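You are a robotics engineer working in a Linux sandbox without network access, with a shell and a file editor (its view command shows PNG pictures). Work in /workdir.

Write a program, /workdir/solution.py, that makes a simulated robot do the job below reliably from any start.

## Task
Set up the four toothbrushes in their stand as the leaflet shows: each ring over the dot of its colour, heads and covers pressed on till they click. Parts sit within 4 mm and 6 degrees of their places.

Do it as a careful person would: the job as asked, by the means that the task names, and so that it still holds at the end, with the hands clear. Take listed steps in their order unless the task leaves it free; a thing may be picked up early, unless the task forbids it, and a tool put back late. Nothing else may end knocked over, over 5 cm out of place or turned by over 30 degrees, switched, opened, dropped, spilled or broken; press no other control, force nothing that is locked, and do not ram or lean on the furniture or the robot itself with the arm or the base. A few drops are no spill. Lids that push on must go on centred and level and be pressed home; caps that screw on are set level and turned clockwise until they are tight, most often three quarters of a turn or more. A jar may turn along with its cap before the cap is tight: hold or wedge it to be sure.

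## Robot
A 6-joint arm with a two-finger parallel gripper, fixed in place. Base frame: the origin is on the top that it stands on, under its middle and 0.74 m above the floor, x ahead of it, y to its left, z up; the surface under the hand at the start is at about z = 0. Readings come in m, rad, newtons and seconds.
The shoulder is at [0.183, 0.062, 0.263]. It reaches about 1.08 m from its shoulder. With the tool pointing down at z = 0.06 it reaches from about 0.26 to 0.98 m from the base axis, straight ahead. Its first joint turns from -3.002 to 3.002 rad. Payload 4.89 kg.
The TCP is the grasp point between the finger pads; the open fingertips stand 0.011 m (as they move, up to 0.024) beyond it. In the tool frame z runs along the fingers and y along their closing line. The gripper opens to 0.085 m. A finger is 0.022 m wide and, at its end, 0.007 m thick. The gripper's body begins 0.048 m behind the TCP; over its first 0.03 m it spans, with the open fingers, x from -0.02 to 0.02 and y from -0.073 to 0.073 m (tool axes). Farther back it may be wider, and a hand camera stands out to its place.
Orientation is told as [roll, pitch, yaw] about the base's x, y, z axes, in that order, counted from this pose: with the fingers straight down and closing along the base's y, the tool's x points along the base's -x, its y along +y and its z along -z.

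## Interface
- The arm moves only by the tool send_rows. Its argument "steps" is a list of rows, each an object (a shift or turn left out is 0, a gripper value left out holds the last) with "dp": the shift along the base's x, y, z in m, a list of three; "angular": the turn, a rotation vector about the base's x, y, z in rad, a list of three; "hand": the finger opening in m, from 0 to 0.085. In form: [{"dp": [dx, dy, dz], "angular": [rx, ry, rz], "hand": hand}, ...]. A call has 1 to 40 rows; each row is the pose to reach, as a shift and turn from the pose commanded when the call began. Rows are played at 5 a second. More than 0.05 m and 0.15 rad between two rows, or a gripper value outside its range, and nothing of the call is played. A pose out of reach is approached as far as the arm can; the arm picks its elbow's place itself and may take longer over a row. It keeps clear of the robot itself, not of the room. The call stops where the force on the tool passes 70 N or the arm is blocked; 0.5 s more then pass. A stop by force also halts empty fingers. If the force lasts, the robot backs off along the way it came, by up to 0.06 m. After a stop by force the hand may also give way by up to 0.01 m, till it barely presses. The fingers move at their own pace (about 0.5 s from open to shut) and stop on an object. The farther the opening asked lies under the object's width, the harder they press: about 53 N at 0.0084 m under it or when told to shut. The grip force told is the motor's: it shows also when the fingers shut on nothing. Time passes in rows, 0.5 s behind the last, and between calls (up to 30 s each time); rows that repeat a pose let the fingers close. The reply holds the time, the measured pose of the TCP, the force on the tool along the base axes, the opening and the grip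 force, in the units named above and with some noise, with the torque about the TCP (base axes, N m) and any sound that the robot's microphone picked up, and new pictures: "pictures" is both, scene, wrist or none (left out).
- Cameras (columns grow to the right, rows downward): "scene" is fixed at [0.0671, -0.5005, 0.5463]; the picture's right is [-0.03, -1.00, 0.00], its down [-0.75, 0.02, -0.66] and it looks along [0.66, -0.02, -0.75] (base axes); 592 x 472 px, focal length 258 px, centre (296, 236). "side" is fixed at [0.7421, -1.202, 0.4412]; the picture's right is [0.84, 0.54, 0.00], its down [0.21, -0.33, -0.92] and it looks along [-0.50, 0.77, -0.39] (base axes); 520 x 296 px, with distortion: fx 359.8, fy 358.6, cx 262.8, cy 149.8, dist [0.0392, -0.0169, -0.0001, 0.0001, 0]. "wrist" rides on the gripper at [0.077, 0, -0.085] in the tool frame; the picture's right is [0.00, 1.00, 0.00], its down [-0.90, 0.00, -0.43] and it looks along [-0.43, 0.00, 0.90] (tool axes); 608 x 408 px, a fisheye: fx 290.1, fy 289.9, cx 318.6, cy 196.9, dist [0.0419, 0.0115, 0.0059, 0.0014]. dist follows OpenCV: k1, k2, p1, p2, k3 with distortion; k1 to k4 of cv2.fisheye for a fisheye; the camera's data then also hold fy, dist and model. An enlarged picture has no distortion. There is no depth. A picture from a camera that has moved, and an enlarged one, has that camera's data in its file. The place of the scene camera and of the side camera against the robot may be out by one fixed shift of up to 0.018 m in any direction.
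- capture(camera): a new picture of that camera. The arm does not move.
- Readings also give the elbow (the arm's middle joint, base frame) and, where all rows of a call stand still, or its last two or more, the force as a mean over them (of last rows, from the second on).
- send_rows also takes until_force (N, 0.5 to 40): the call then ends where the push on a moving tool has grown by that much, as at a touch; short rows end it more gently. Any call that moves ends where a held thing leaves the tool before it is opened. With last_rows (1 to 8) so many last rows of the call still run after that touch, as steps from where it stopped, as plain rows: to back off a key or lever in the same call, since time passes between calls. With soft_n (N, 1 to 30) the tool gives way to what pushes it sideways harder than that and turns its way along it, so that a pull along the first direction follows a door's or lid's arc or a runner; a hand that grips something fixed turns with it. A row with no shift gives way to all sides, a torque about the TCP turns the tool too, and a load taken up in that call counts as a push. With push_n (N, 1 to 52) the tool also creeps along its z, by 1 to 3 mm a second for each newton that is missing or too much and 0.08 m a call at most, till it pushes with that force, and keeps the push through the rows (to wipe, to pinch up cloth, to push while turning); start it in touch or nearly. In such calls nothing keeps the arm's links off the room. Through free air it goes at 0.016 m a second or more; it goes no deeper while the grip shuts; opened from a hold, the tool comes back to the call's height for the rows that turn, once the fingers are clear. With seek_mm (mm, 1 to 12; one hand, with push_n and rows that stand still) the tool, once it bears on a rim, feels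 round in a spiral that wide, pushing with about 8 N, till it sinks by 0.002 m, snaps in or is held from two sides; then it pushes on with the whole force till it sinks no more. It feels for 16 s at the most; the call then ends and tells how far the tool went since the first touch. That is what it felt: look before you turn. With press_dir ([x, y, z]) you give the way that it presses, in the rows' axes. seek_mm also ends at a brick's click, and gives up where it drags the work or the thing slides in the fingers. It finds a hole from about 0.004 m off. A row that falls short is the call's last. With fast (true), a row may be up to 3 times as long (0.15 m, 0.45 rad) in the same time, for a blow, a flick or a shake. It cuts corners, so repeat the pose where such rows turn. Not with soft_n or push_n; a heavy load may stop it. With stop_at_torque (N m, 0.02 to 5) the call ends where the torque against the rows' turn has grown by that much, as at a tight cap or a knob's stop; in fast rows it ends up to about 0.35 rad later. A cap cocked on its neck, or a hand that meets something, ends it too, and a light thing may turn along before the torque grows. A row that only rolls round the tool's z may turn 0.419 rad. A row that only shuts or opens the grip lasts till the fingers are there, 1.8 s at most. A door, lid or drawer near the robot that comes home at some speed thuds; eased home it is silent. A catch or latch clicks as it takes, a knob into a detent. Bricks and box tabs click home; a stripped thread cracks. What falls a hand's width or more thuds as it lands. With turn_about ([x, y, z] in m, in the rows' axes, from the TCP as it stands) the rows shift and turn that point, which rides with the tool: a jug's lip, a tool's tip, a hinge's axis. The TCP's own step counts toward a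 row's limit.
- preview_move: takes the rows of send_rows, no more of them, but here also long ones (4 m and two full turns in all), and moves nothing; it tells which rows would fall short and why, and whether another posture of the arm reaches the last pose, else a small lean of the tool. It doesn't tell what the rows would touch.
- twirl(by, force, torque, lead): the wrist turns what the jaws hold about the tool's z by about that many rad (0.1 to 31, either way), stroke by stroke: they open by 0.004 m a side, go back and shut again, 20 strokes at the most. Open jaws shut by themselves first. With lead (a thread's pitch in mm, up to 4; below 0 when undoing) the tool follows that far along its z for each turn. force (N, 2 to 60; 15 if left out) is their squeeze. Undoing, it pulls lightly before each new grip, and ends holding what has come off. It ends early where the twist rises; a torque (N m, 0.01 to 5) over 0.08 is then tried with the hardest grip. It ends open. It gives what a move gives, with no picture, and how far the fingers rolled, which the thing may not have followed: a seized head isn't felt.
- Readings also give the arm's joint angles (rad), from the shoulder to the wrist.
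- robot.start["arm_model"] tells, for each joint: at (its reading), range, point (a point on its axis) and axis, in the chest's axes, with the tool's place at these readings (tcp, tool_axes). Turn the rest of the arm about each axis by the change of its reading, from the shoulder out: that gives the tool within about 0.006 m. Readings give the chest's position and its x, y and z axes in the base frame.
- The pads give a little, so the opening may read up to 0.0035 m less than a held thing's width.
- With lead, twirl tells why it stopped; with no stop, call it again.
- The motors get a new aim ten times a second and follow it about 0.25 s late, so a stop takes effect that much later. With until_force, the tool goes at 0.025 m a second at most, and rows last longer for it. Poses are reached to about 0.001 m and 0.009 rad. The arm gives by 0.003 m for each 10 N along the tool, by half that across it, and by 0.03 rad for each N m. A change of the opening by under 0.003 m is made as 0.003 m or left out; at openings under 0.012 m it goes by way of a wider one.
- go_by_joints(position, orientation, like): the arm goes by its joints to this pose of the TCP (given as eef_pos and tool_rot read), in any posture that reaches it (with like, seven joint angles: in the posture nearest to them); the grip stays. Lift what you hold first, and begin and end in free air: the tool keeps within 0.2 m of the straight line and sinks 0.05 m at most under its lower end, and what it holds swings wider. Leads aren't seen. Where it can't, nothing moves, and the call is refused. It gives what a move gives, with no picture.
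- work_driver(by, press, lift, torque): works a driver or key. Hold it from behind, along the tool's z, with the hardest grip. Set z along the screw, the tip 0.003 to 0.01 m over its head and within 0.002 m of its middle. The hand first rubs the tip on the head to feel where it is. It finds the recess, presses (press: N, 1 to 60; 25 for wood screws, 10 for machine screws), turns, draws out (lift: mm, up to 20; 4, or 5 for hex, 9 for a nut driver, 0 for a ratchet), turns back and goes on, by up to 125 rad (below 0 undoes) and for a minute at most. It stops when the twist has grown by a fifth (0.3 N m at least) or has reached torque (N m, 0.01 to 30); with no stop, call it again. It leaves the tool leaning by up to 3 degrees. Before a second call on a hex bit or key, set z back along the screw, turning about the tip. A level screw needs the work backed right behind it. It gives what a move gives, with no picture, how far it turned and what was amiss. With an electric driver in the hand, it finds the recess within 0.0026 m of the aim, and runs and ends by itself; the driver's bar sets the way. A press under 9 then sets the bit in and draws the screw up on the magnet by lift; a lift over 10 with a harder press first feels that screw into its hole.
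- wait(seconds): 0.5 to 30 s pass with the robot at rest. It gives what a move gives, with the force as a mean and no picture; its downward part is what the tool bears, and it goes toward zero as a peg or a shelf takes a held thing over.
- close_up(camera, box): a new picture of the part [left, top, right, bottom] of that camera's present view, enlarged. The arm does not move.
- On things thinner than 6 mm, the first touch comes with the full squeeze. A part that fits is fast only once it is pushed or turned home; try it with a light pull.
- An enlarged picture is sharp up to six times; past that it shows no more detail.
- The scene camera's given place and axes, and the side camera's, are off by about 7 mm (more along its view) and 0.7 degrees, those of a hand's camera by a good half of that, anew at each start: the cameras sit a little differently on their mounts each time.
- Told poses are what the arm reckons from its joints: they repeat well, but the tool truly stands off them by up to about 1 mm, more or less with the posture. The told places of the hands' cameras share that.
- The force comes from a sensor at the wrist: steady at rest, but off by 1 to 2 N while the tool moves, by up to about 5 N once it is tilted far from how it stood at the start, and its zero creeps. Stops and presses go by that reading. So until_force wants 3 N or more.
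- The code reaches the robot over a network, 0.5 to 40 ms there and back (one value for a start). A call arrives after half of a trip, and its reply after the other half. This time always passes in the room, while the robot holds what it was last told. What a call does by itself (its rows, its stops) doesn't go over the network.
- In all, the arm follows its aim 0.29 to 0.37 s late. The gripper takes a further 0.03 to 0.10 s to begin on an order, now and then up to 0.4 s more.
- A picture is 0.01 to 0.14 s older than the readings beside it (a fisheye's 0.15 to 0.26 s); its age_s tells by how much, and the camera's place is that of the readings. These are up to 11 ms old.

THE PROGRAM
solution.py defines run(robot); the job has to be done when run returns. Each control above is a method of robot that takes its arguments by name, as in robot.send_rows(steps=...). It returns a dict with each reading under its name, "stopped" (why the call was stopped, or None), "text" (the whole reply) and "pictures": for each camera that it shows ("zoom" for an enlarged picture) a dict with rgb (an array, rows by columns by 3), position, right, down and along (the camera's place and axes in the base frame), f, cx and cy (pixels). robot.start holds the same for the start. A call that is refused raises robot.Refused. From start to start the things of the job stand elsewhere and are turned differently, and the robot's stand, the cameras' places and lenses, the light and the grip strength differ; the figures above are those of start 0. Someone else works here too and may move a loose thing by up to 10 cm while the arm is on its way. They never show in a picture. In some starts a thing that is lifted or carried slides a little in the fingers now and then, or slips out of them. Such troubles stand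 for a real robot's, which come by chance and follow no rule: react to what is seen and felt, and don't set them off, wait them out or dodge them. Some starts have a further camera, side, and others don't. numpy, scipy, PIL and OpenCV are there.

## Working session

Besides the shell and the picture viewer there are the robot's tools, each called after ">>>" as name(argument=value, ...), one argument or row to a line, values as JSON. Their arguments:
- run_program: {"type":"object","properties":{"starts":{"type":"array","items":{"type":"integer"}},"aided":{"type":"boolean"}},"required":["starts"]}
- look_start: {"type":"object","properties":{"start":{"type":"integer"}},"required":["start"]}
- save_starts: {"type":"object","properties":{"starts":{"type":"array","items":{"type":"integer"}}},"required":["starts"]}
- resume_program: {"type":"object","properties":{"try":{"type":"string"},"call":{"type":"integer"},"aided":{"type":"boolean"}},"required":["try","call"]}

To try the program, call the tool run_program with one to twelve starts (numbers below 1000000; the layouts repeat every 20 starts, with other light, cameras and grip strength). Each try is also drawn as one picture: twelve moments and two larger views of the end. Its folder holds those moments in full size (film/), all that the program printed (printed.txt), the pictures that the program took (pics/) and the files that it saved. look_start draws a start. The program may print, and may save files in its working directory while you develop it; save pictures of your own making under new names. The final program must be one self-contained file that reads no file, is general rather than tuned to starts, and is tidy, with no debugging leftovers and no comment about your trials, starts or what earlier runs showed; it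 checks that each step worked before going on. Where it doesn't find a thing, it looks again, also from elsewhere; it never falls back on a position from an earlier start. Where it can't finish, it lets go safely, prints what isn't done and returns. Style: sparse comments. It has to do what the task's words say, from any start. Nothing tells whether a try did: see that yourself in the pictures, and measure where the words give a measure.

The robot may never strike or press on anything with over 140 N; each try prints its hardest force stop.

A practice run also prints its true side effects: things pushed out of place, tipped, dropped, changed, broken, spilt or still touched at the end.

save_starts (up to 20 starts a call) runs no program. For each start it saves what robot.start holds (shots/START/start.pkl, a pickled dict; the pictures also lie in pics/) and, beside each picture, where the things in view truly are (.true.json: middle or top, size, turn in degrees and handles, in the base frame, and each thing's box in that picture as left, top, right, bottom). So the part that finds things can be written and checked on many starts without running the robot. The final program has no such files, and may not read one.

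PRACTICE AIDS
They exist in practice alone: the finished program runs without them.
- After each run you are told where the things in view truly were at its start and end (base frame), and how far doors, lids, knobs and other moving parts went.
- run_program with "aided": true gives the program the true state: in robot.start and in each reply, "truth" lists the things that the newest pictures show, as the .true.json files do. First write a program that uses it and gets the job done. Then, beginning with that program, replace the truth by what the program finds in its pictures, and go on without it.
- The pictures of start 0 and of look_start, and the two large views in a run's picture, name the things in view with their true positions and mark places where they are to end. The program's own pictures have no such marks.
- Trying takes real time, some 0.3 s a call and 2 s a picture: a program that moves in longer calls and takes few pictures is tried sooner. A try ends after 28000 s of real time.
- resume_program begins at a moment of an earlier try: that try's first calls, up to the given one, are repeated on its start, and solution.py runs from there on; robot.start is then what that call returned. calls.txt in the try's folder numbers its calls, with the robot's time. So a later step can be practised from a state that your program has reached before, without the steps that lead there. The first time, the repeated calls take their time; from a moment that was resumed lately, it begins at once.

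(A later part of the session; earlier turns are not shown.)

```bash
cd /workdir && sed -n 570,818p src/h_job.py
```

```text
        return True

    def confirm(self, part):
        """Makes sure that the part is where it should be, if need be from another side."""
        yaw = tool_angles(self.arm.tool.R)[0]
        if not (self.locate_lying(part) if part.lying else self.locate(part) or self.locate(part, yaw + 1)):
            part.lose()
            raise Trouble('it is not where it was')
        self.find_face(part)

    def find_face(self, part):
        """Looks at a standing handle from side after side till its button has shown."""
        for side in (0, 2, -2, 1, -1, 3):
            if part.face_unseen and not part.lying:
                self.locate(part, part.pose.yaw + np.pi + side)


# ---------------------------------------------------------------- the job

class Job(Scout):
    def __init__(self, robot):
        super().__init__(robot)
        self.faults = {}

    # taking a part

    def plan_grip(self, part, goal):
        """The best way to hold a standing part, as the tool's pose in the part's frame."""
        kind, tip = part.kind, finger_tip(part.kind.width)
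        line = np.linspace(kind.low, kind.high, 12)[:, None] * Z
        grips, costs = [], []
        for azimuth, lean, offset in itertools.product(
                np.arange(24) * 15 * DEG, np.radians([0, 12, -12, 22, -22, 32, -32]), np.arange(-12, 13, 3) * MM):
            axes = tool_axes(azimuth, lean)
            end = turn(Z * azimuth)[:, 0] * offset + Z * (kind.low + 0.011 * abs(np.sin(lean)))
            grip = Pose(end - axes[:, 2] * tip, axes)
            x, _, z = grip.inverse()(line).T
            touch = (np.abs(x) < 0.0085) & (z < tip + 1e-6) & (z > tip - 0.036)
            on_button = part.name == 'handle' and abs(np.sin(azimuth)) > 0.75
            if touch.mean() > 0.55 and not on_button:
                grips.append(grip)
                costs.append(abs(lean) * 6 + 4 * (1 - touch.mean()) + 250 * abs(x[touch].mean())
                             + (2 if kind.faced else 0.3) * np.cos(azimuth) + part.shyness(part.pose @ grip))
        room = self.room([part.pose @ grip for grip in grips], part, part.pose)
        if kind.faced:
            room = np.minimum(room, self.room([goal @ grip for grip in grips], part, goal))
        for i in np.argsort(np.array(costs) + (np.maximum(0.008 - room, 0) / 0.0025) ** 2):
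            tool = part.pose @ grips[i]
            there = [goal.shifted(Z * z) @ grips[i] for z in (0, 0.06)] if kind.faced else []
            if room[i] > 0.5 * MM and self.arm.reaches(*there, tool.shifted(part.way_out), tool):
                return grips[i]
        raise HemmedIn('there is no way to take hold of it')

    def hover(self, part, tool):
        self.arm.opening = part.kind.opening
        self.travel(tool.shifted(part.way_out))

    def grasp(self, part, tool):
        arm = self.arm
        self.hover(part, tool)
        if not (arm.follow([tool], step=0.005, hold=1, until_force=5) or part.lying and apart(arm.tool, tool) < 0.0035):
            part.bumps.append(tool)
            part.margin = min(part.margin + 1.5 * MM, 5 * MM)
            raise Trouble('the fingers met something on the way down')
        arm.grip(part.kind.squeeze)
        if abs(arm.width - part.kind.width) > 0.003:
            arm.grip(part.kind.opening)
            raise Trouble('the fingers did not close on it')
        self.held, self.in_hand = part, arm.tool.inverse() @ part.pose
        self.in_hand.p[1] = 0

    def pick(self, part, goal):
        for _ in range(3):
            grip, before = self.plan_grip(part, goal), part.pose
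            self.hover(part, part.pose @ grip)
            self.confirm(part)
            if apart(part.pose, before) < 0.003:
                break
        self.grasp(part, part.pose @ grip)

    def held_guesses(self, before, frame, view):
        """Rough poses of the held part: as it was, shifted between the pads, and slid and swung in them."""
        part, (ahead, across, along) = self.held, frame.T[:, None]
        for reach, slide in ((2, 0), (4, 14)):
            shifts = combine(lattice(reach * MM, 0.6 * MM, ahead), lattice(1.5 * MM, 0.5 * MM, across),
                             lattice(slide * MM, 2 * MM, along))
            yield search(part.shape, [before], shifts, [view], 0.5 * MM)[0]
        height = (part.kind.low + part.kind.high) / 2
        step = min(0.7 * MM / max(height, part.shape.length - height), 2 * DEG)
        turns = combine(lattice(12 * DEG, step, across), lattice(4 * DEG, step, ahead))
        spins = np.arange(-42, 43, 6) * DEG if part.name == 'head' else [0]
        poses = [before.shifted(-5 * MM * along[0]).spun(a) for a in spins]
        yield from search_swung(part.shape, poses, lattice(10 * MM, 1.2 * MM, along), before.at(height), turns,
                                view, part.kind.least_fit)[:8]

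    def see_held(self, view):
        """Measures how the part now sits in the fingers; tells by how much it has moved, if that shows."""
        part, tool = self.held, self.arm.tool
        before, fits = tool @ self.in_hand, []
        frame = np.array([np.cross(tool.R[:, 1], before.R[:, 2]), tool.R[:, 1], before.R[:, 2]]).T
        spread = (0.002, 0.001, 0.002, 0.01, 0.02, 0.2 if part.kind.faced else 1e-4)
        for guess in self.held_guesses(before, frame, view):
            pose, share = best_fit(refine(part.shape, spun, [view], spread, frame=frame)
                                   for spun in likely_spins(part.shape, guess, [view], 12 * DEG))
            fits.append((pose, (share - part.kind.least_fit) * outline(part.shape, pose, view)[3].sum()))
            if share > part.kind.good_fit:
                break
        pose, evidence = best_fit(fits)
        if evidence <= 0:
            return None
        pose = part.faced(pose, view)
        self.in_hand = tool.inverse() @ pose
        return apart(pose, before)

    def release(self):
        arm, part, held = self.arm, self.held, self.arm.tool @ self.in_hand
        part.pose, part.face_unseen, self.held = held, part.name == 'handle', None
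        if not part.lying:
            part.pose = upright(held.p, held.yaw)
            if part.place is None:
                part.pose.p[2] = self.floor(held.p)
            elif part.fast or not part.kind.clicks:
                part.pose.p[2] = self.home(part, part.place).p[2]
        arm.grip(part.kind.opening)
        arm.follow([arm.tool.shifted(part.way_out)], step=0.02, hold=1)

    # standing up what has fallen

    def links_clear(self, tool):
        """Whether the arm can lean the tool like that with its wrist clear of everything."""
        joints = self.arm.solve(tool)
        if joints is None or not self.arm.reaches(*(tool.shifted(Z * z) for z in (0.04, 0.08, 0.14, 0.2, 0))):
            return False
        pivots = self.arm.chain(joints)[2]
        links = np.linspace(pivots[2:5], pivots[3:6], 8).reshape(-1, 3)
        return links[:, 2].min() > 0.07 and clearance(links, self.blocks()) > 0.058

    def plan_rescue(self, part):
        """A grip on a lying part, and whether it leaves the hand over the top once the part is upright."""
        kind, pose, tip = part.kind, part.pose, finger_tip(part.kind.width)
        hand, closed = hand_points(kind.opening), hand_points(kind.width)
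        heights = np.linspace(min(0.01, kind.high / 3), min(0.075, kind.high - MM), 7)
        tools, costs, stands = [], [], []
        for lean, roll, side, height, depth in itertools.product(
                np.radians([-40, -20, 0, 12, 22, 30, 38, 46, 56]), np.radians([0, 12, -12, 24, -24]), (1, -1),
                heights, np.minimum([0.011, 0.007, 0.004], part.shape.radius - 2 * MM)):
            level = tool_axes(pose.heading + np.pi * (side < 0), side * lean)
            axes = turn(pose.R[:, 2] * roll) @ level
            corner = pose.at(height) + depth * unit(axes[:, 2] - axes[:, 2] @ pose.R[:, 2] * pose.R[:, 2])
            tools.append(Pose(corner - axes @ (-np.sign(side * lean) * 0.011, 0, tip), axes))
            drop = max(0.0, 2 * MM - pose.inverse()(tools[-1](closed))[:, 2].min())
            stands.append(lean > 0.3 and drop < 0.012)
            costs.append(2 * abs(roll) + abs(lean - 0.7) - 300 * depth + 20 * abs(height - part.shape.length / 2)
                         + (drop / MM if stands[-1] else 25) + part.shyness(tools[-1]))
        points = np.array([(pose.inverse() @ tool)(hand) for tool in tools])
        free, room = clearance(points, Part(part.name, Pose()).blocks()), self.low_room(tools, part, kind.hand)
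        for i in np.argsort(costs + (np.maximum(0.005 - np.minimum(free, room), 0) / 0.0015) ** 2):
            if free[i] > 0.5 * MM and room[i] > part.margin and self.links_clear(tools[i]):
                return tools[i], stands[i]
        raise HemmedIn('there is no way to take hold of it')

    def stand_up(self, part):
        """Where the hand has no room to stand a lying part up at once, it first lays it down elsewhere."""
        for _ in range(3):
            tool, stands = self.plan_rescue(part)
            self.go_up()
            self.travel(tool.shifted(0.2 * Z))
            self.grasp(part, tool)
            self.park(stands)
            if stands:
                return
            self.confirm(part)
        raise Trouble('it could not be stood up')

    def open_spots(self, part):
        """Shifts that take a part along the floor to where the hand has more room, the best first."""
        pose, kind = part.pose, part.kind
        axis = np.linspace(pose.p, pose.at(part.shape.length), 24) * (1, 1, 0)
        ways = np.r_[0:50:5, 50:190:10][:, None] * MM
        paths = np.array([ways * turn(Z * a)[:, 0] for a in pose.heading + np.arange(24) * 15 * DEG])
        gaps = clearance(axis + paths[:, :, None], self.walls(part))
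        free = np.minimum.accumulate(gaps, 1) > min(gaps[0, 0], part.shape.radius) - MM
        shifts = paths[:, 1:][free[:, 1:]]
        ends = pose.at((kind.low + kind.high) / 2 if part.lying else 0) * (1, 1, 0) + shifts
        ends[:, 2] = self.floor(ends) + 0.0025
        yaws = pose.heading + np.arange(0, 360, 180 if part.lying else 45) * DEG
        tools = [Pose(end + Z * finger_tip(kind.opening), tool_axes(yaw)) for end in ends for yaw in yaws]
        room = self.low_room(tools, part, kind.hand).reshape(len(ends), -1).max(1) if tools else np.zeros(0)
        costs = 0.05 * np.linalg.norm(shifts, axis=1) - np.minimum(room, 0.008)
        if part.name == 'head':  # rolled aside, a head rocks back
            costs += 0.4 * np.linalg.norm(np.cross(shifts, pose.R[:, 2]), axis=1)
        return shifts[np.argsort(costs)]

    def plan_drag(self, part):
        """A pose in which the shut fingertips bear on the part, their stroke, and the part's way into the open.
        A lying part rolls under the fingertips by half of what they move across it."""
        crests, axis = [part.pose.at(part.shape.length)], part.pose.R[:, 2]
        if part.lying:
            crests = [part.pose.at(part.kind.high * t) + Z * part.shape.radius for t in (0.2, 0.55, 0.9)]
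        tilts = np.radians([0, 14, -14, 28, -28])
        for early, shift in itertools.product((0.5, 0), self.open_spots(part)[:12:3]):
            across = (shift - shift @ axis * axis) * part.lying
            share = min(1.0, 0.012 / (np.linalg.norm(across) + 1e-9))
            stroke, lead = (shift + across) * share, across * share * early
            tools, costs = [], []
            for yaw, lean, roll, crest in itertools.product(np.arange(8) * np.pi / 4, tilts, tilts, crests):
                axes = tool_axes(part.pose.heading + yaw, lean, roll)
                tools.append(Pose(crest - lead - finger_tip(0) * axes[:, 2], axes))
                costs.append(8 * (abs(lean) + abs(roll)) + 300 * abs(lead @ axes[:, 1]) + part.shyness(tools[-1]))
            room = np.min([self.low_room([tool.shifted(stroke * t) for tool in tools], part, hand_points(0))
                           for t in np.linspace(0, 1, 3 + int(np.linalg.norm(stroke) / 0.03))], 0)
            for i in np.argsort(costs + (np.maximum(0.005 - room, 0) / 0.0015) ** 2):
                if room[i] > MM and self.links_clear(tools[i]) and self.links_clear(tools[i].shifted(stroke)):
                    return tools[i], stroke, shift * share
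        raise Trouble('there is no way to get at it')

    def drag(self, part):
        """Draws a part that cannot be gripped away from what hems it in."""
        arm, lightly = self.arm, {'push_n': 4, 'press_dir': [0, 0, -1]}
        tool, stroke, way = self.plan_drag(part)
        part.bumps.append(tool)
        self.go_up()
        arm.opening = 0.0
        self.travel(tool.shifted(0.2 * Z))
        arm.follow([tool.shifted(0.06 * Z)], hold=0)
        if arm.follow([tool.shifted(0.008 * Z)], step=0.005, hold=0, until_force=5):
            arm.follow([arm.tool], hold=8, **lightly)
            arm.follow([arm.tool.shifted(stroke)], step=0.003, **lightly)
        part.pose = part.pose.shifted(way)
        part.lose()

    def hindrance(self, part):
        """A loose, standing part that keeps the hand from a lying one, if moving such parts would help."""
        loose, tool = [other for other in self.resting(part) if other.place is None and not other.lying], None
        for other in loose:
            other.lost = True
        with suppress(HemmedIn):
            tool, _ = self.plan_rescue(part)
        for other in loose:
            other.lost = False
        return tool and min(loose, default=None, key=lambda other: clearance(tool(part.kind.hand), other.blocks()))

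    def make_room(self, part):
        if part.lying and (other := self.hindrance(part)):
            self.pick(other, other.pose)
            self.park()
        else:
            self.drag(part)
```

View /workdir/v/a.png

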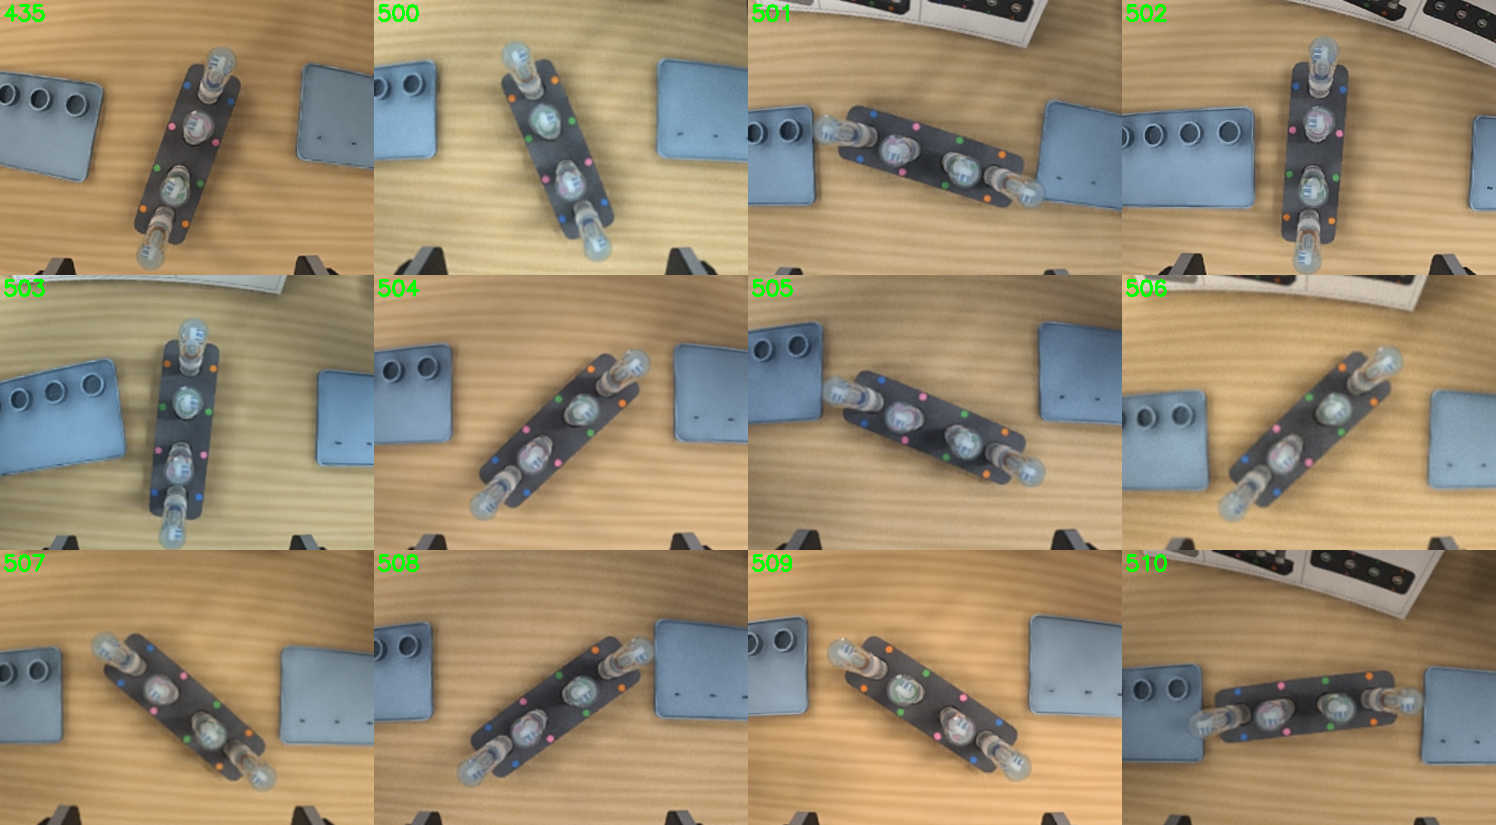

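```bash
cd /workdir && cat runs/067_start435/printed.txt; head -5 runs/067_start435/calls.txt | cut -c1-300; grep -n -i click runs/067_start435/calls.txt | cut -c1-200 | head -30; cat pv.py; cat dbg.py | head -120
```

```text
The cover of the green brush is not done: it does not sit right.
1 6.0 s send_rows
2 6.0 s capture
3 9.7 s send_rows
4 9.8 s close_up
5 14.4 s send_rows
import sys,glob,cv2,numpy as np
rows=[]
for a in sys.argv[1:]:
    run,ids=a.split(':'); ims=[]
    for i in ids.split(','):
        f=glob.glob(f'/workdir/runs/{run}/pics/{int(i):03d}_*.png')[0]; im=cv2.resize(cv2.imread(f),(300,300),interpolation=cv2.INTER_AREA)
        cv2.putText(im,f'{run[-3:]} {i}',(3,18),0,0.6,(0,255,0),2); ims.append(im)
    rows.append(np.hstack(ims))
w=max(r.shape[1] for r in rows)
cv2.imwrite('/workdir/v/a.png',np.vstack([np.pad(r,((0,0),(0,w-r.shape[1]),(0,0))) for r in rows]))
# ---- development wrapper: records calls, pictures and fits
import pickle as _pk, time as _tm, traceback as _tb
np.set_printoptions(precision=1,suppress=True,linewidth=220)
_L=[]; _S=dict(truth=None,t=0,n=0,job=None,depth=0,cpu=_tm.process_time())
_F=open('trace.txt','w')
def _say(*a): print('%3d'%_S['n'],' '*_S['depth'],*a,file=_F); _F.flush()
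def _show(p): return '%s yaw %.1f tilt %.1f'%(p.p*1000,p.yaw/DEG,p.tilt/DEG) if p else None
_K={}
def _watch(T,at=None):
    j=_S['job']
    for t in T:
        c=np.array(t['centre']); known=_K.setdefault(t['name'],[])
        if j and j.held and j.held.name in t['name'] and at is not None and np.linalg.norm(c-at)<np.linalg.norm(j.in_hand.at(j.held.shape.length/2))+0.01: continue
        if not any(np.linalg.norm(c-k)<0.004 for k in known):
            known.append(c)
            if _S['n']>0 and not (j and j.stand and c[2]>0.07 and np.linalg.norm((j.stand(HOLES)-c)[:,:2],axis=1).min()<0.005 and t['tilt']<5): _say('NEW',t['name'],c*1000,t['yaw'],t['tilt'])
class _Robot:
    def __init__(s,r): s.Refused=r.Refused; s.r=r; s.start=r.start; _S['truth']=r.start.get('truth'); _watch(_S['truth'] or [])
    def __getattr__(s,n):
        def f(**k):
            r=getattr(s.r,n)(**k); _S['n']+=1
            if r.get('truth'): _S['truth']=r['truth']; _watch(r['truth'],np.array(r.get('eef_pos') or (_S['job'].arm.tool.p if _S['job'] else [0,0,0])))
            if n=='send_rows':
                _say('.',len(k['steps']),'rows',np.array(r['eef_pos'])*1000,'F',np.array(r['contact_force']),'w %.1f'%(r['gripper_width']*1000),r.get('heard') or '',(r['stopped'] or '')[:70])
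            if n in('capture','close_up'):
                pic=list(r['pictures'].values())[0]; j=_S['job']
                _L.append(dict(pic={a:b for a,b in pic.items() if a!='rgb'},png=cv2.imencode('.jpg',pic['rgb'][...,::-1],[1,97,cv2.IMWRITE_JPEG_SAMPLING_FACTOR,cv2.IMWRITE_JPEG_SAMPLING_FACTOR_444])[1].tobytes(),n=_S['n'],truth=_S['truth'],camera=k['camera'],fits=[],mount=j.arm.mount,tool=(j.arm.tool.p,j.arm.tool.R),width=j.arm.width,held=j.held and (j.held.name,j.in_hand.p.copy(),j.in_hand.R)))
                _say('picture',len(_L)-1)
            return r
        return f
_refine=refine
def refine(shape,pose,views,spread,*a,**k):
    out=_refine(shape,pose,views,spread,*a,**k)
    name=next(n for n,s in {**SHAPES,'stand':STAND,'tray':TRAY,'stem':STEM,'tube':TUBE,'leaflet':LEAFLET}.items() if s is shape)
    mid=out[0].at(shape.length/2); T=[t for t in _S['truth'] or [] if name.replace('stem','head').replace('tube','cover') in t['name']]; extra=''
    if T:
        t=min(T,key=lambda t:np.linalg.norm(t['centre']-mid)); extra='| err %s yaw %.1f (tilt %s)'%((mid-t['centre'])*1000,wrap(out[0].yaw+np.pi/2-t['yaw']*DEG)/DEG,t['tilt'])
    _say('fit',name,_show(out[0]),'share %.2f'%out[1],extra)
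    if _L: _L[-1]['fits'].append((name,out[0].p,out[0].R,out[1]))
    return out
_calibrate=calibrate
def calibrate(*a):
    out=_calibrate(*a); _say('mount',out[0][:3]/DEG,out[0][3:]*1000,_show(out[1])); return out
def _brief(x):
    if isinstance(x,Part): return (x.colour or '')+x.name
    if isinstance(x,Pose): return _show(x)
    if isinstance(x,View): return ''
    if isinstance(x,list): return [_brief(y) for y in x]
    if isinstance(x,float): return '%.4f'%x
    if isinstance(x,np.ndarray): return x*1000
    return x
def _trace(name):
    f=getattr(Job,name)
    def g(s,*a,**k):
        _S['job']=s; _say('>',name,*[_brief(x) for x in a if not isinstance(x,Pose)]); _S['depth']+=1
        try:
            out=f(s,*a,**k)
            if name=='plan_grip': _say('= grip',out.p*1000,tool_angles(out.R)/DEG)
            elif out is not None: _say('=',_brief(out))
            return out
        except Trouble as e:
            _say('!',repr(e)); raise
        finally: _S['depth']-=1
    setattr(Job,name,g)
for _n,_f in [*vars(Scout).items(),*vars(Job).items()]:
    if callable(_f) and _n not in ('held_guesses','has_colour','hull','bodies','is_taken','can_stand_up','far_first','is_over','is_open','open_spots','build','report','find_face','is_on','do_step','misturns','links_clear','parking','hover','sits_right','go_up','loose_things','__init__','blocks','others','route','travel','viewpoint','look_at','overview','guesses','fence','furnish','floor','home','room','rise','member','height','fixed_views','best_spin','choose') and not _n.startswith('_'): _trace(_n)
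_run=run
def run(robot):
    t=_tm.time()
    try: _run(_Robot(robot))
    except Exception: print(_tb.format_exc()[-200:]); _say(_tb.format_exc())
    finally:
        _pk.dump(_L,open('log.pkl','wb')); print('real %.0f s, cpu %.0f s, pictures %d'%(_tm.time()-t,_tm.process_time()-_S['cpu'],len(_L)))
_see_button=see_button
def see_button(pose,view):
    out=_see_button(pose,view); T=[t for t in _S['truth'] or [] if 'handle' in t['name']]
    t=T and min(T,key=lambda t:np.linalg.norm(t['centre']-pose.at(0.0735)))
    _say('button',out and '%.1f'%(out.yaw/DEG),'err %.1f'%(wrap(out.yaw+np.pi/2-t['yaw']*DEG)/DEG) if out and t else ''); return out
```

```bash
cd /workdir && cat src/f_arm.py src/d_view.py
```

```text
# ---------------------------------------------------------------- the arm

class Trouble(Exception):
    """A step did not work."""


class Dropped(Trouble):
    """The held part left the fingers."""


class HemmedIn(Trouble):
    """The hand has no room to take the part where it is."""


class Missing(Trouble):
    """A search of the whole top did not find the part."""


class Arm:
    SHIFT_STEP, TURN_STEP = MM, 0.5 * DEG

    def __init__(self, robot):
        self.robot = robot
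        start, model = robot.start, robot.start['arm_model']
        self.moving = [i for i, axis in enumerate(model['axis']) if np.any(axis)]
        chest = Pose(start['chest position'], np.array(start['chest axes']).T)
        self.rest = np.array(model['at'])[self.moving]
        self.limits = np.array(model['range'])[self.moving].T
        self.pivots = chest(np.array(model['point'])[self.moving])
        self.axes = unit(np.array(model['axis'])[self.moving]) @ chest.R.T
        self.rest_tool = chest @ Pose(model['tcp'], np.array(model['tool_axes']).T)
        self.mount, self.opening, self.clicks = np.zeros(6), min(start['gripper_width'], 0.085), 0
        self.read(start)
        self.aim, self.misses = self.tool, []
        self.eye = View(start['pictures']['wrist'])
        self.eye_in_tool = self.tool.inverse() @ self.eye.told

    def read(self, reply):
        self.tool = Pose(reply['eef_pos'], Rotation.from_euler('xyz', reply['tool_rot']).as_matrix() @ DOWN)
        self.joints = np.array(reply['joint angles'])[self.moving]
        self.force = np.array(reply['contact_force'])
        self.width, self.stopped = reply['gripper_width'], reply.get('stopped')
        self.clicks += any(word in str(reply.get('heard')) for word in ('snap', 'click'))
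        return reply

    def chain(self, joints):
        """The tool's pose, its Jacobian and the joints' places at these joint angles."""
        R, p, pivots, axes = np.eye(3), np.zeros(3), [], []
        for pivot, axis, angle in zip(self.pivots, self.axes, joints - self.rest):
            pivots.append(R @ pivot + p)
            axes.append(R @ axis)
            R = R @ turn(axis * angle)
            p = pivots[-1] - R @ pivot
        tool, pivots, axes = Pose(p, R) @ self.rest_tool, np.array(pivots), np.array(axes)
        return tool, np.hstack([np.cross(axes, tool.p - pivots), axes]).T, pivots

    def solve(self, goal):
        """The joint angles for a pose, or None where the arm cannot comfortably take it."""
        bearing = np.arctan2(*(goal.p - self.pivots[0])[1::-1])
        joints = np.array([bearing - 0.2, 0.3, 1.5, 1.8, np.pi / 2, 0.0])
        joints[5] = joints[0] - tool_angles(goal.R)[0]
        low, high = self.limits[0] + 0.06, self.limits[1] - 0.06
        low[2], high[2] = low[2] + 0.22, high[2] - 0.035
        low[4], high[4] = 15 * DEG, 140 * DEG  # bent farther, the wrist brings the hand against the arm
        for _ in range(25):
            tool, jacobian, _ = self.chain(joints)
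            error = np.r_[goal.p - tool.p, turn_of(goal.R @ tool.R.T)]
            if np.abs(error).max() < 5e-4:
                joints[5] = wrap(joints[5])
                return joints if low[5] < joints[5] < high[5] else None
            step = np.linalg.solve(jacobian.T @ jacobian + 1e-5 * np.eye(6), jacobian.T @ error)
            joints = joints + step / max(1.0, 2 * np.abs(step).max())
            joints[:5] = np.clip(joints[:5], low[:5], high[:5])
        return None

    def easy_yaw(self, point):
        """The yaw that leaves the last joint in the middle of its range there."""
        return np.arctan2(*(point - self.pivots[0])[1::-1]) - 0.2

    def within_reach(self, point):
        return 0.2 < np.linalg.norm((point - self.pivots[0])[:2]) < 1.05

    def reaches(self, *poses):
        """Whether the arm can take all the poses; near its own base the robot is asked about the last."""
        if any(self.solve(pose) is None or any(apart(pose, miss) < 0.02 for miss in self.misses) for pose in poses):
            return False
        goal = poses[-1]
        if np.linalg.norm((goal.p - self.pivots[0])[:2]) > 0.33:
            return True
        return 'fall short' not in self.robot.preview_move(steps=[self.row(pose) for pose in poses[-2:]])['text']

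    def row(self, pose):
        return {'dp': (pose.p - self.aim.p).tolist(), 'angular': turn_of(pose.R @ self.aim.R.T).tolist()}

    def send(self, poses, **options):
        """Plays the poses as rows. Returns the reply."""
        while True:
            rows = [{**self.row(pose), 'hand': self.opening} for pose in poses[:40]]
            count = next((i for i, row in enumerate(rows) if np.linalg.norm(row['angular']) > 2.8), len(rows))
            try:
                reply = self.read(self.robot.send_rows(steps=rows[:count], **options))
            except self.robot.Refused as refusal:
                raise Trouble('the arm refused a move') from refusal
            self.aim, poses = poses[count - 1], poses[count:]
            if reply['stopped'] or (poses and np.linalg.norm(self.aim.p - self.tool.p) > 0.01):
                self.aim, poses = self.tool, []
            if 'left the tool' in (reply['stopped'] or ''):
                raise Dropped('it slipped out of the fingers')
            if not poses:
                return reply

    def follow(self, corners, step=0.04, hold=2, **options):
        """Goes through the poses by straight lines; tells whether it got to the last."""
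        poses, last = [], self.aim
        for corner in corners:
            twist = turn_of(corner.R @ last.R.T)
            count = int(max(np.linalg.norm(corner.p - last.p) / step, np.linalg.norm(twist) / 0.14)) + 1
            poses += [Pose(last.p + (corner.p - last.p) * t, turn(twist * t) @ last.R)
                      for t in np.arange(1, count + 1) / count]
            last = corner
        reply = self.send(poses + [last] * hold, **options)
        self.aim = self.tool
        return not reply['stopped'] and np.linalg.norm(self.tool.p - last.p) < 4 * MM

    def unwind(self, point, height=0.47):
        """Where straight lines get nowhere: rises, and goes by the joints into its usual posture over the point."""
        self.follow([self.tool.shifted(Z * max(0.0, height - self.tool.p[2]))])
        yaw = self.easy_yaw(point)
        goal, like = Pose([*point[:2], height], tool_axes(yaw)), np.zeros(7)
        if self.tool.p[2] > height - 0.05 and self.solve(goal) is not None:
            like[self.moving] = self.solve(goal)
            with suppress(self.robot.Refused):
                self.read(self.robot.go_by_joints(position=goal.p.tolist(), orientation=[0, 0, yaw],
                                                  like=like.tolist()))
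            self.aim = self.tool

    def settle(self, goal, lever):
        """Puts the point `lever` of the tool exactly in place. The arm moves in whole steps of
        shift and turn, so a slight tilt makes up what lies between two shifts."""
        for gain in (1, 0.75, 0.75):
            twist = turn_of(goal.R @ self.tool.R.T)
            turns = np.vstack([np.zeros(3), np.round(twist / self.TURN_STEP) + lattice(1, 1)]) * self.TURN_STEP
            left = goal(lever) - self.tool(lever) - np.cross(turns, self.tool.R @ lever)
            shifts = np.round(left / self.SHIFT_STEP) * self.SHIFT_STEP
            cost = np.linalg.norm(np.hstack([(left - shifts)[:, :2], 0.012 * (turns - twist)]), axis=1)
            best = cost.argmin()
            if cost[0] < cost[best] + 0.1 * MM and not shifts[0, :2].any() and abs(shifts[0, 2]) < 1.5 * MM:
                return
            self.shift(gain * shifts[best], gain * turns[best])

    def shift(self, by, twist=np.zeros(3)):
        return self.send([Pose(self.aim.p + by, turn(twist) @ self.aim.R)] * 2)

    def grip(self, opening):
        self.opening = opening
        self.send([self.aim] * 3)

    def picture(self, points=None):
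        """A wrist picture, enlarged round the points if any are given."""
        if points is None:
            picture = self.robot.capture(camera='wrist')['pictures']['wrist']
        else:
            self.eye.told = self.tool @ self.eye_in_tool
            pixels = self.eye.remount(self.mount).project(points)
            half = np.clip(np.ptp(pixels, axis=0).max() / 2 + 6, 34, 200)
            middle = np.clip((pixels.min(0) + pixels.max(0)) / 2, half, self.eye.size - half)
            box = [int(v) for v in (*(middle - half), *(middle + half))]
            picture = self.robot.close_up(camera='wrist', box=box)['pictures']['zoom']
        return View(picture, self.mount, self.tool, self.width)


# ---------------------------------------------------------------- pictures

class View:
    """A picture with its camera; `mount` corrects the told place and axes of the camera."""

    def __init__(self, picture, mount=np.zeros(6), tool=None, opening=0.0):
        self.rgb = np.ascontiguousarray(picture['rgb'])
        self.tool, self.opening = tool, opening
        u, _, vt = np.linalg.svd(np.array([picture[k] for k in ('right', 'down', 'along')], float))
        self.told = Pose(picture['position'], (u @ vt).T)
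        self.focal = np.array([picture['f'], picture.get('fy', picture['f'])])
        self.centre = np.array([picture['cx'], picture['cy']]) - 0.5
        self.model, self.dist = picture.get('model'), picture.get('dist')
        self.size = np.array(self.rgb.shape[1::-1])
        self.tone = np.sqrt(self.rgb.astype(np.float32) + 6)
        self.heed, self.slopes = np.ones(self.rgb.shape[:2], np.float32), {}
        self.remount(mount)

    def remount(self, mount):
        self.pose = self.told @ Pose(mount[3:], turn(mount[:3]))
        return self

    def project(self, points):
        q = (np.asarray(points) - self.pose.p) @ self.pose.R
        r = np.maximum(np.hypot(q[..., 0], q[..., 1]), 1e-9)
        if self.model == 'fisheye':
            t = np.arctan2(r, q[..., 2])
            gain = t * np.polyval([*self.dist[3::-1], 1], t * t) / r
        else:
            gain = 1 / np.maximum(q[..., 2], 1e-6)
            if self.dist is not None:
                gain = gain * np.polyval([self.dist[1], self.dist[0], 1], np.minimum(r * gain, 1.2) ** 2)
        return q[..., :2] * gain[..., None] * self.focal + self.centre

    def inside(self, pixels, border=2):
        return ((pixels >= border) & (pixels <= self.size - 1 - border)).all(-1)

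    def scale(self, point):
        """Pixels for each metre at that point."""
        across = unit(np.cross(point - self.pose.p, self.pose.R[:, 1])) * MM
        return np.linalg.norm(self.project(point + across) - self.project(point)) / MM

    def overlook(self, points):
        """From now on, edges within the hull of these points do not count."""
        hull = cv2.convexHull(self.project(points).round().astype(np.int32))
        cv2.fillConvexPoly(self.heed, hull, 0)
        cv2.polylines(self.heed, [hull], True, 0, 4)
        self.slopes.clear()

    def colours(self, points):
        return sample(self.rgb, self.project(points)).astype(float)

    def behind_fingers(self, points):
        if self.tool is None:
            return np.zeros(points.shape[:-1], bool)
        w, tip = self.opening / 2, finger_tip(self.opening)
        eye = self.tool.inverse()(self.pose.p)
        ray = self.tool.inverse()(points) - eye
        ray[np.abs(ray) < 1e-9] = 1e-9
        hidden = np.zeros(points.shape[:-1], bool)
        boxes = [((-0.012, w + 0.0002, tip - 0.039), (0.012, w + 0.012, tip + 0.001)),
                 ((-0.02, w + 0.002, -0.08), (0.02, w + 0.05, tip - 0.038)),
                 ((-0.01, w + 0.002, tip - 0.04), (0.01, w + 0.022, tip - 0.012)),
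                 ((-0.03, 0, -0.1), (0.03, 0.07, -0.06))]
        for (low, high), side in itertools.product(boxes, (1, -1)):
            t = (np.array([low, high])[:, None] * (1, side, 1) - eye) / ray.reshape(-1, 3)
            enter, leave = t.min(0).max(-1), t.max(0).min(-1)
            hidden |= ((enter < leave) & (enter < 1) & (leave > 0)).reshape(hidden.shape)
        return hidden


def sample(image, pixels):
    flat = pixels.reshape(-1, 2).astype(np.float32)
    rows = np.resize(flat, (len(flat) // 1024 + 1, 1024, 2))
    out = cv2.remap(image, rows, None, cv2.INTER_LINEAR)
    return out.reshape(-1, *image.shape[2:])[:len(flat)].reshape(*pixels.shape[:-1], *image.shape[2:])


def hidden_by(shape, pose, points, eye):
    """Which of the points the shape hides from the eye."""
    if shape.clear:
        return np.zeros(len(points), bool)
    start = pose.inverse()(points)
    ray = unit(pose.inverse()(eye) - start)
    foot, axis, length, r0, r1, bore = (np.array(column) for column in zip(*shape.pieces))
    offset = start[:, None] - foot
    s, ds = (offset * axis).sum(-1), ray @ axis.T + 1e-12
    offset, across = offset - s[..., None] * axis, ray[:, None] - ds[..., None] * axis
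    a, b = (across ** 2).sum(-1) + 1e-12, (offset * across).sum(-1)

    def chord(radius):
        root = np.sqrt(np.maximum(b * b - a * ((offset ** 2).sum(-1) - radius ** 2), 0))
        return (-b - root) / a, (-b + root) / a

    ends = np.array([0.05 * MM - s, length - 0.05 * MM - s]) / ds
    enter, leave = chord(np.minimum(r0, r1) - 0.05 * MM)
    enter, leave = np.maximum(np.maximum(enter, ends.min(0)), 0), np.minimum(leave, ends.max(0))
    free = chord(bore + 0.05 * MM)
    through = (bore > 0) & (free[0] <= enter) & (leave <= free[1])
    return ((enter < leave) & ~through).any(-1)


def outline(shape, pose, view, others=()):
    """The edges that the view should show: points, their pixels, normals there and weights."""
    eye = pose.inverse()(view.pose.p)
    points, tangents, weights = [], [], []
    for centre, axis, r, weight in shape.circles:
        a = np.linspace(0, 2 * np.pi, int(np.clip(r * 5000, 8, 40)), endpoint=False)[:, None]
        u = unit(np.cross(axis, eye - centre))
        v = np.cross(axis, u)
        points.append(centre + r * (np.cos(a) * u + np.sin(a) * v))
        tangents.append(np.cos(a) * v - np.sin(a) * u)
        weights.append(np.full(len(a), weight))
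    for a, b in shape.lines:
        points.append(np.linspace(a, b, 30))
        tangents.append(np.tile(unit(b - a), (30, 1)))
        weights.append(np.ones(30))
    for foot, axis, length, r0, r1, _ in shape.pieces:
        along = (eye - foot) @ axis
        towards = eye - foot - along * axis
        cosine = (r0 + (r1 - r0) * along / length) / np.linalg.norm(towards)
        if abs(cosine) > 0.9 or length < 2 * MM:
            continue
        count = int(np.clip(length / (2 * MM), 3, 22))
        t = (np.arange(count)[:, None] + 0.5) / count
        for side in (1, -1):
            out = cosine * unit(towards) + side * np.sqrt(1 - cosine ** 2) * np.cross(axis, unit(towards))
            line = length * axis + (r1 - r0) * out
            points.append(foot + r0 * out + t * line)
            tangents.append(np.tile(unit(line), (count, 1)))
            weights.append(np.full(count, 1.5))
    points, tangents, weights = pose(np.vstack(points)), np.vstack(tangents) @ pose.R.T, np.hstack(weights)
    pixels = view.project(points)
    keep = view.inside(pixels, 6) & ~view.behind_fingers(points)
    for other, place in [(shape, pose), *others]:
        keep &= ~hidden_by(other, place, points, view.pose.p)
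    along = unit(view.project(points[keep] + tangents[keep] * 0.1 * MM) - pixels[keep])
    return points[keep], pixels[keep], along[:, ::-1] * (1, -1), weights[keep]


def edge_strength(view, pixels, normals, blur):
    """0 to 1: how clear an edge with that normal lies at each pixel."""
    blur = round(blur, 1)
    if blur not in view.slopes:
        smooth = cv2.GaussianBlur(view.tone, (0, 0), blur)
        gx, gy = (cv2.Sobel(smooth, cv2.CV_32F, *d, scale=blur / 8) for d in ((1, 0), (0, 1)))
        tensor = np.dstack([(gx * gx).sum(2), (gx * gy).sum(2), (gy * gy).sum(2)])
        view.slopes[blur] = tensor * view.heed[..., None], max(6 * np.median(tensor[..., 0] + tensor[..., 2]), 0.003)
    tensor, floor = view.slopes[blur]
    xx, xy, yy = np.moveaxis(sample(tensor, pixels), -1, 0)
    nx, ny = normals[..., 0], normals[..., 1]
    energy = np.maximum(xx * nx * nx + 2 * xy * nx * ny + yy * ny * ny, 0)
    return energy / (xx + yy + floor) * energy / (xx + yy + 1e-9), energy


def best_fit(fits):
    return max(fits, key=lambda fit: fit[1])


def search(shape, poses, shifts, views, blur, others=()):
    """The pose and shift whose outline lies best on the pictures' edges, and its score."""
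    best = (poses[0], 0.0)
    for pose in poses:
        scores = np.zeros(len(shifts))
        for view in views:
            points, _, normals, weights = outline(shape, pose, view, others)
            if len(points) >= 12:
                sigma = max(1.0, blur * view.scale(pose.at(shape.length / 2)))
                clarity, _ = edge_strength(view, view.project(points + shifts[:, None]), normals, sigma)
                scores += clarity @ weights / weights.sum() / len(views)
        if scores.max() > best[1]:
            best = (pose.shifted(shifts[scores.argmax()]), scores.max())
    return best


def search_swung(shape, poses, slides, pivot, turns, view, chance):
    """For each pose, the slide and then the turn about the pivot that put most of its outline on edges.
    The best come first; `chance` is the share that a wrong outline may get."""
    found, swings = [], Rotation.from_rotvec(-turns).as_matrix()[:, None]
    for pose in poses:
        points, _, normals, weights = outline(shape, pose, view)
        if len(points) >= 12:
            pixels = view.project((points + slides[:, None] - pivot) @ swings + pivot)
            clarity, _ = edge_strength(view, pixels, normals, max(1.0, 0.4 * MM * view.scale(pivot)))
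            scores = (clarity - chance) @ weights
            i, k = np.unravel_index(scores.argmax(), scores.shape)
            found.append((pose.shifted(slides[k]).swung(pivot, turns[i]), scores[i, k]))
    return [pose for pose, _ in sorted(found, key=lambda fit: -fit[1])]


def nearest_edges(view, pixels, normals, reach):
    """For each pixel, the way along its normal to the likeliest edge, and that edge's clarity."""
    steps = np.linspace(-2, 2, 33) * reach
    clarity, energy = edge_strength(view, pixels[:, None] + steps[:, None] * normals[:, None],
                                    normals[:, None], float(np.clip(round(reach / 3), 1, 3)))
    left, mid, right = energy[:, :-2], energy[:, 1:-1], energy[:, 2:]
    peaks = (mid > left) & (mid >= right)
    merit = peaks * clarity[:, 1:-1] * mid ** 0.25 * np.exp(-0.5 * (steps[1:-1] / reach) ** 2)
    i, k = np.arange(len(pixels)), merit.argmax(1)
    bend = np.minimum(left[i, k] - 2 * mid[i, k] + right[i, k], -1e-9)
    way = steps[k + 1] + np.clip(0.5 * (left[i, k] - right[i, k]) / bend, -1, 1) * (steps[1] - steps[0])
    return way, clarity[i, k + 1] * peaks[i, k]


def refine(shape, pose, views, spread, prior=None, frame=np.eye(3), others=()):
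    """Fits the outline to the edges. `spread` is how far the pose may lie from the prior:
    three shifts and three turns along the frame's axes. Returns the pose and the share that fits."""
    prior, share = prior or pose, 0.0
    for reach in np.array([1.0, 0.7, 0.5, 0.35, 0.25, 0.2, 0.2]) * MM:
        rows, ways, trust, counts = [], [], [], []
        for view in views:
            points, pixels, normals, weights = outline(shape, pose, view, others)
            if len(points) < 12:
                continue
            scale = view.scale(pose.at(shape.length / 2))
            way, clarity = nearest_edges(view, pixels, normals, max(reach * scale, 1.0))
            slope = np.stack([((view.project(points + 0.1 * MM * e) - pixels) * normals).sum(1)
                              for e in np.eye(3)], 1) / (0.1 * MM * scale)
            rows.append(np.hstack([slope @ frame, np.cross(points - pose.p, slope) @ frame]))
            ways.append(way / scale)
            trust.append(clarity * weights / weights.sum())
            counts.append(np.full(len(way), max(reach, 1.0 / scale)))
        if not rows:
            return pose, 0.0
        rows, ways, trust, width = np.vstack(rows), np.hstack(ways), np.hstack(trust), np.hstack(counts)
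        off = np.r_[(pose.p - prior.p) @ frame, turn_of(pose.R @ prior.R.T) @ frame]
        pull, step = 1 / np.array(spread) ** 2, np.zeros(6)
        for _ in range(4):
            fitting = trust / (1 + (2 * (ways - rows @ step) / width) ** 2) ** 2
            w = fitting * 30 / (width / 2) ** 2
            step = np.linalg.solve(rows.T * w @ rows + np.diag(pull), rows.T @ (w * ways) - pull * off)
        pose = Pose(pose.p + frame @ step[:3], turn(frame @ step[3:]) @ pose.R)
        share = (trust * (np.abs(ways - rows @ step) < width)).sum() / len(views)
    return pose, share
```

```bash
cd /workdir && ls runs/067_start435/pics | head -8; ls runs/067_start435/pics | grep png | wc -l; cat runs/067_start435/pics/010_*.json; cat > sheet2.py <<'E'
import sys,glob,cv2,numpy as np
run=sys.argv[1]; a,b=int(sys.argv[2]),int(sys.argv[3]); S=int(sys.argv[4]) if len(sys.argv)>4 else 150; W=1500//S
ims=[]
for f in sorted(glob.glob(f'/workdir/runs/{run}/pics/*.png')):
    i=int(f.split('/')[-1][:3])
    if a<=i<=b:
        im=cv2.resize(cv2.imread(f),(S,S),interpolation=cv2.INTER_AREA); cv2.putText(im,str(i),(3,14),0,0.5,(0,255,0),2); ims.append(im)
while len(ims)%W: ims.append(np.zeros((S,S,3),np.uint8))
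cv2.imwrite('/workdir/v/a.png',np.vstack([np.hstack(ims[i:i+W]) for i in range(0,len(ims),W)]))
E
python3 sheet2.py 067_start435 55 134
```

```text
000_scene.json
000_scene.png
000_side.json
000_side.png
000_wrist.json
000_wrist.png
003_wrist.json
003_wrist.png
224
{"position": [0.439, -0.5428, 0.2743], "right": [0.375, 0.927, 0.001], "down": [0.8987, -0.3633, -0.2456], "along": [-0.2272, 0.093, -0.9694], "f": 639.8, "cx": 295.6, "cy": 379.0, "age_s": 0.256}
```

View /workdir/v/a.png

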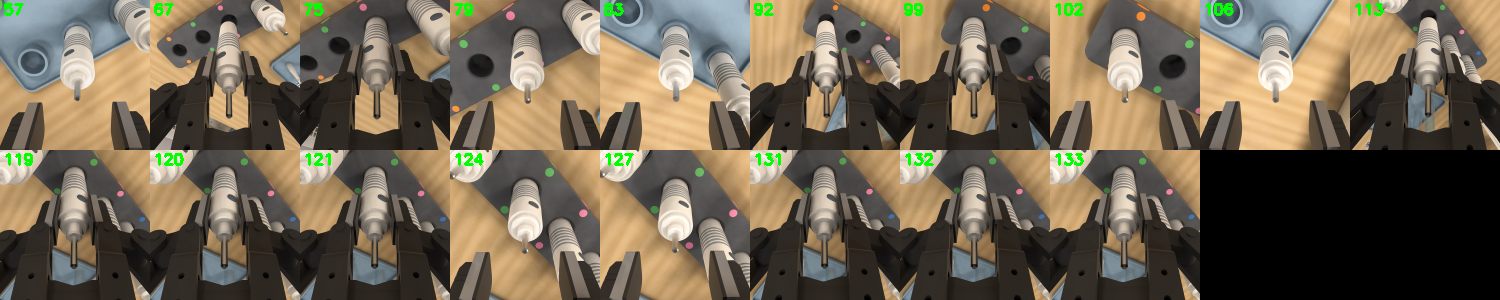

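```bash
cd /workdir && python3 sheet2.py 067_start435 104 480 125 && sed -n 104,135p runs/067_start435/calls.txt
```

```text
104 203.2 s send_rows
105 204.6 s send_rows
106 204.6 s close_up
107 204.8 s close_up
108 204.9 s close_up
109 206.6 s send_rows
110 208.2 s send_rows
111 208.2 s close_up
112 209.8 s send_rows
113 209.9 s close_up
114 211.0 s send_rows
115 215.0 s send_rows
116 216.4 s send_rows
117 216.5 s close_up
118 216.7 s close_up
119 216.8 s close_up
120 218.4 s send_rows
121 220.1 s send_rows
122 220.1 s close_up
123 221.7 s send_rows
124 221.7 s close_up
125 222.8 s send_rows
126 226.8 s send_rows
127 228.8 s send_rows
128 228.9 s close_up
129 229.1 s close_up
130 229.3 s close_up
131 230.8 s send_rows
132 232.5 s send_rows
133 232.5 s close_up
134 234.0 s send_rows
135 234.1 s close_up
```

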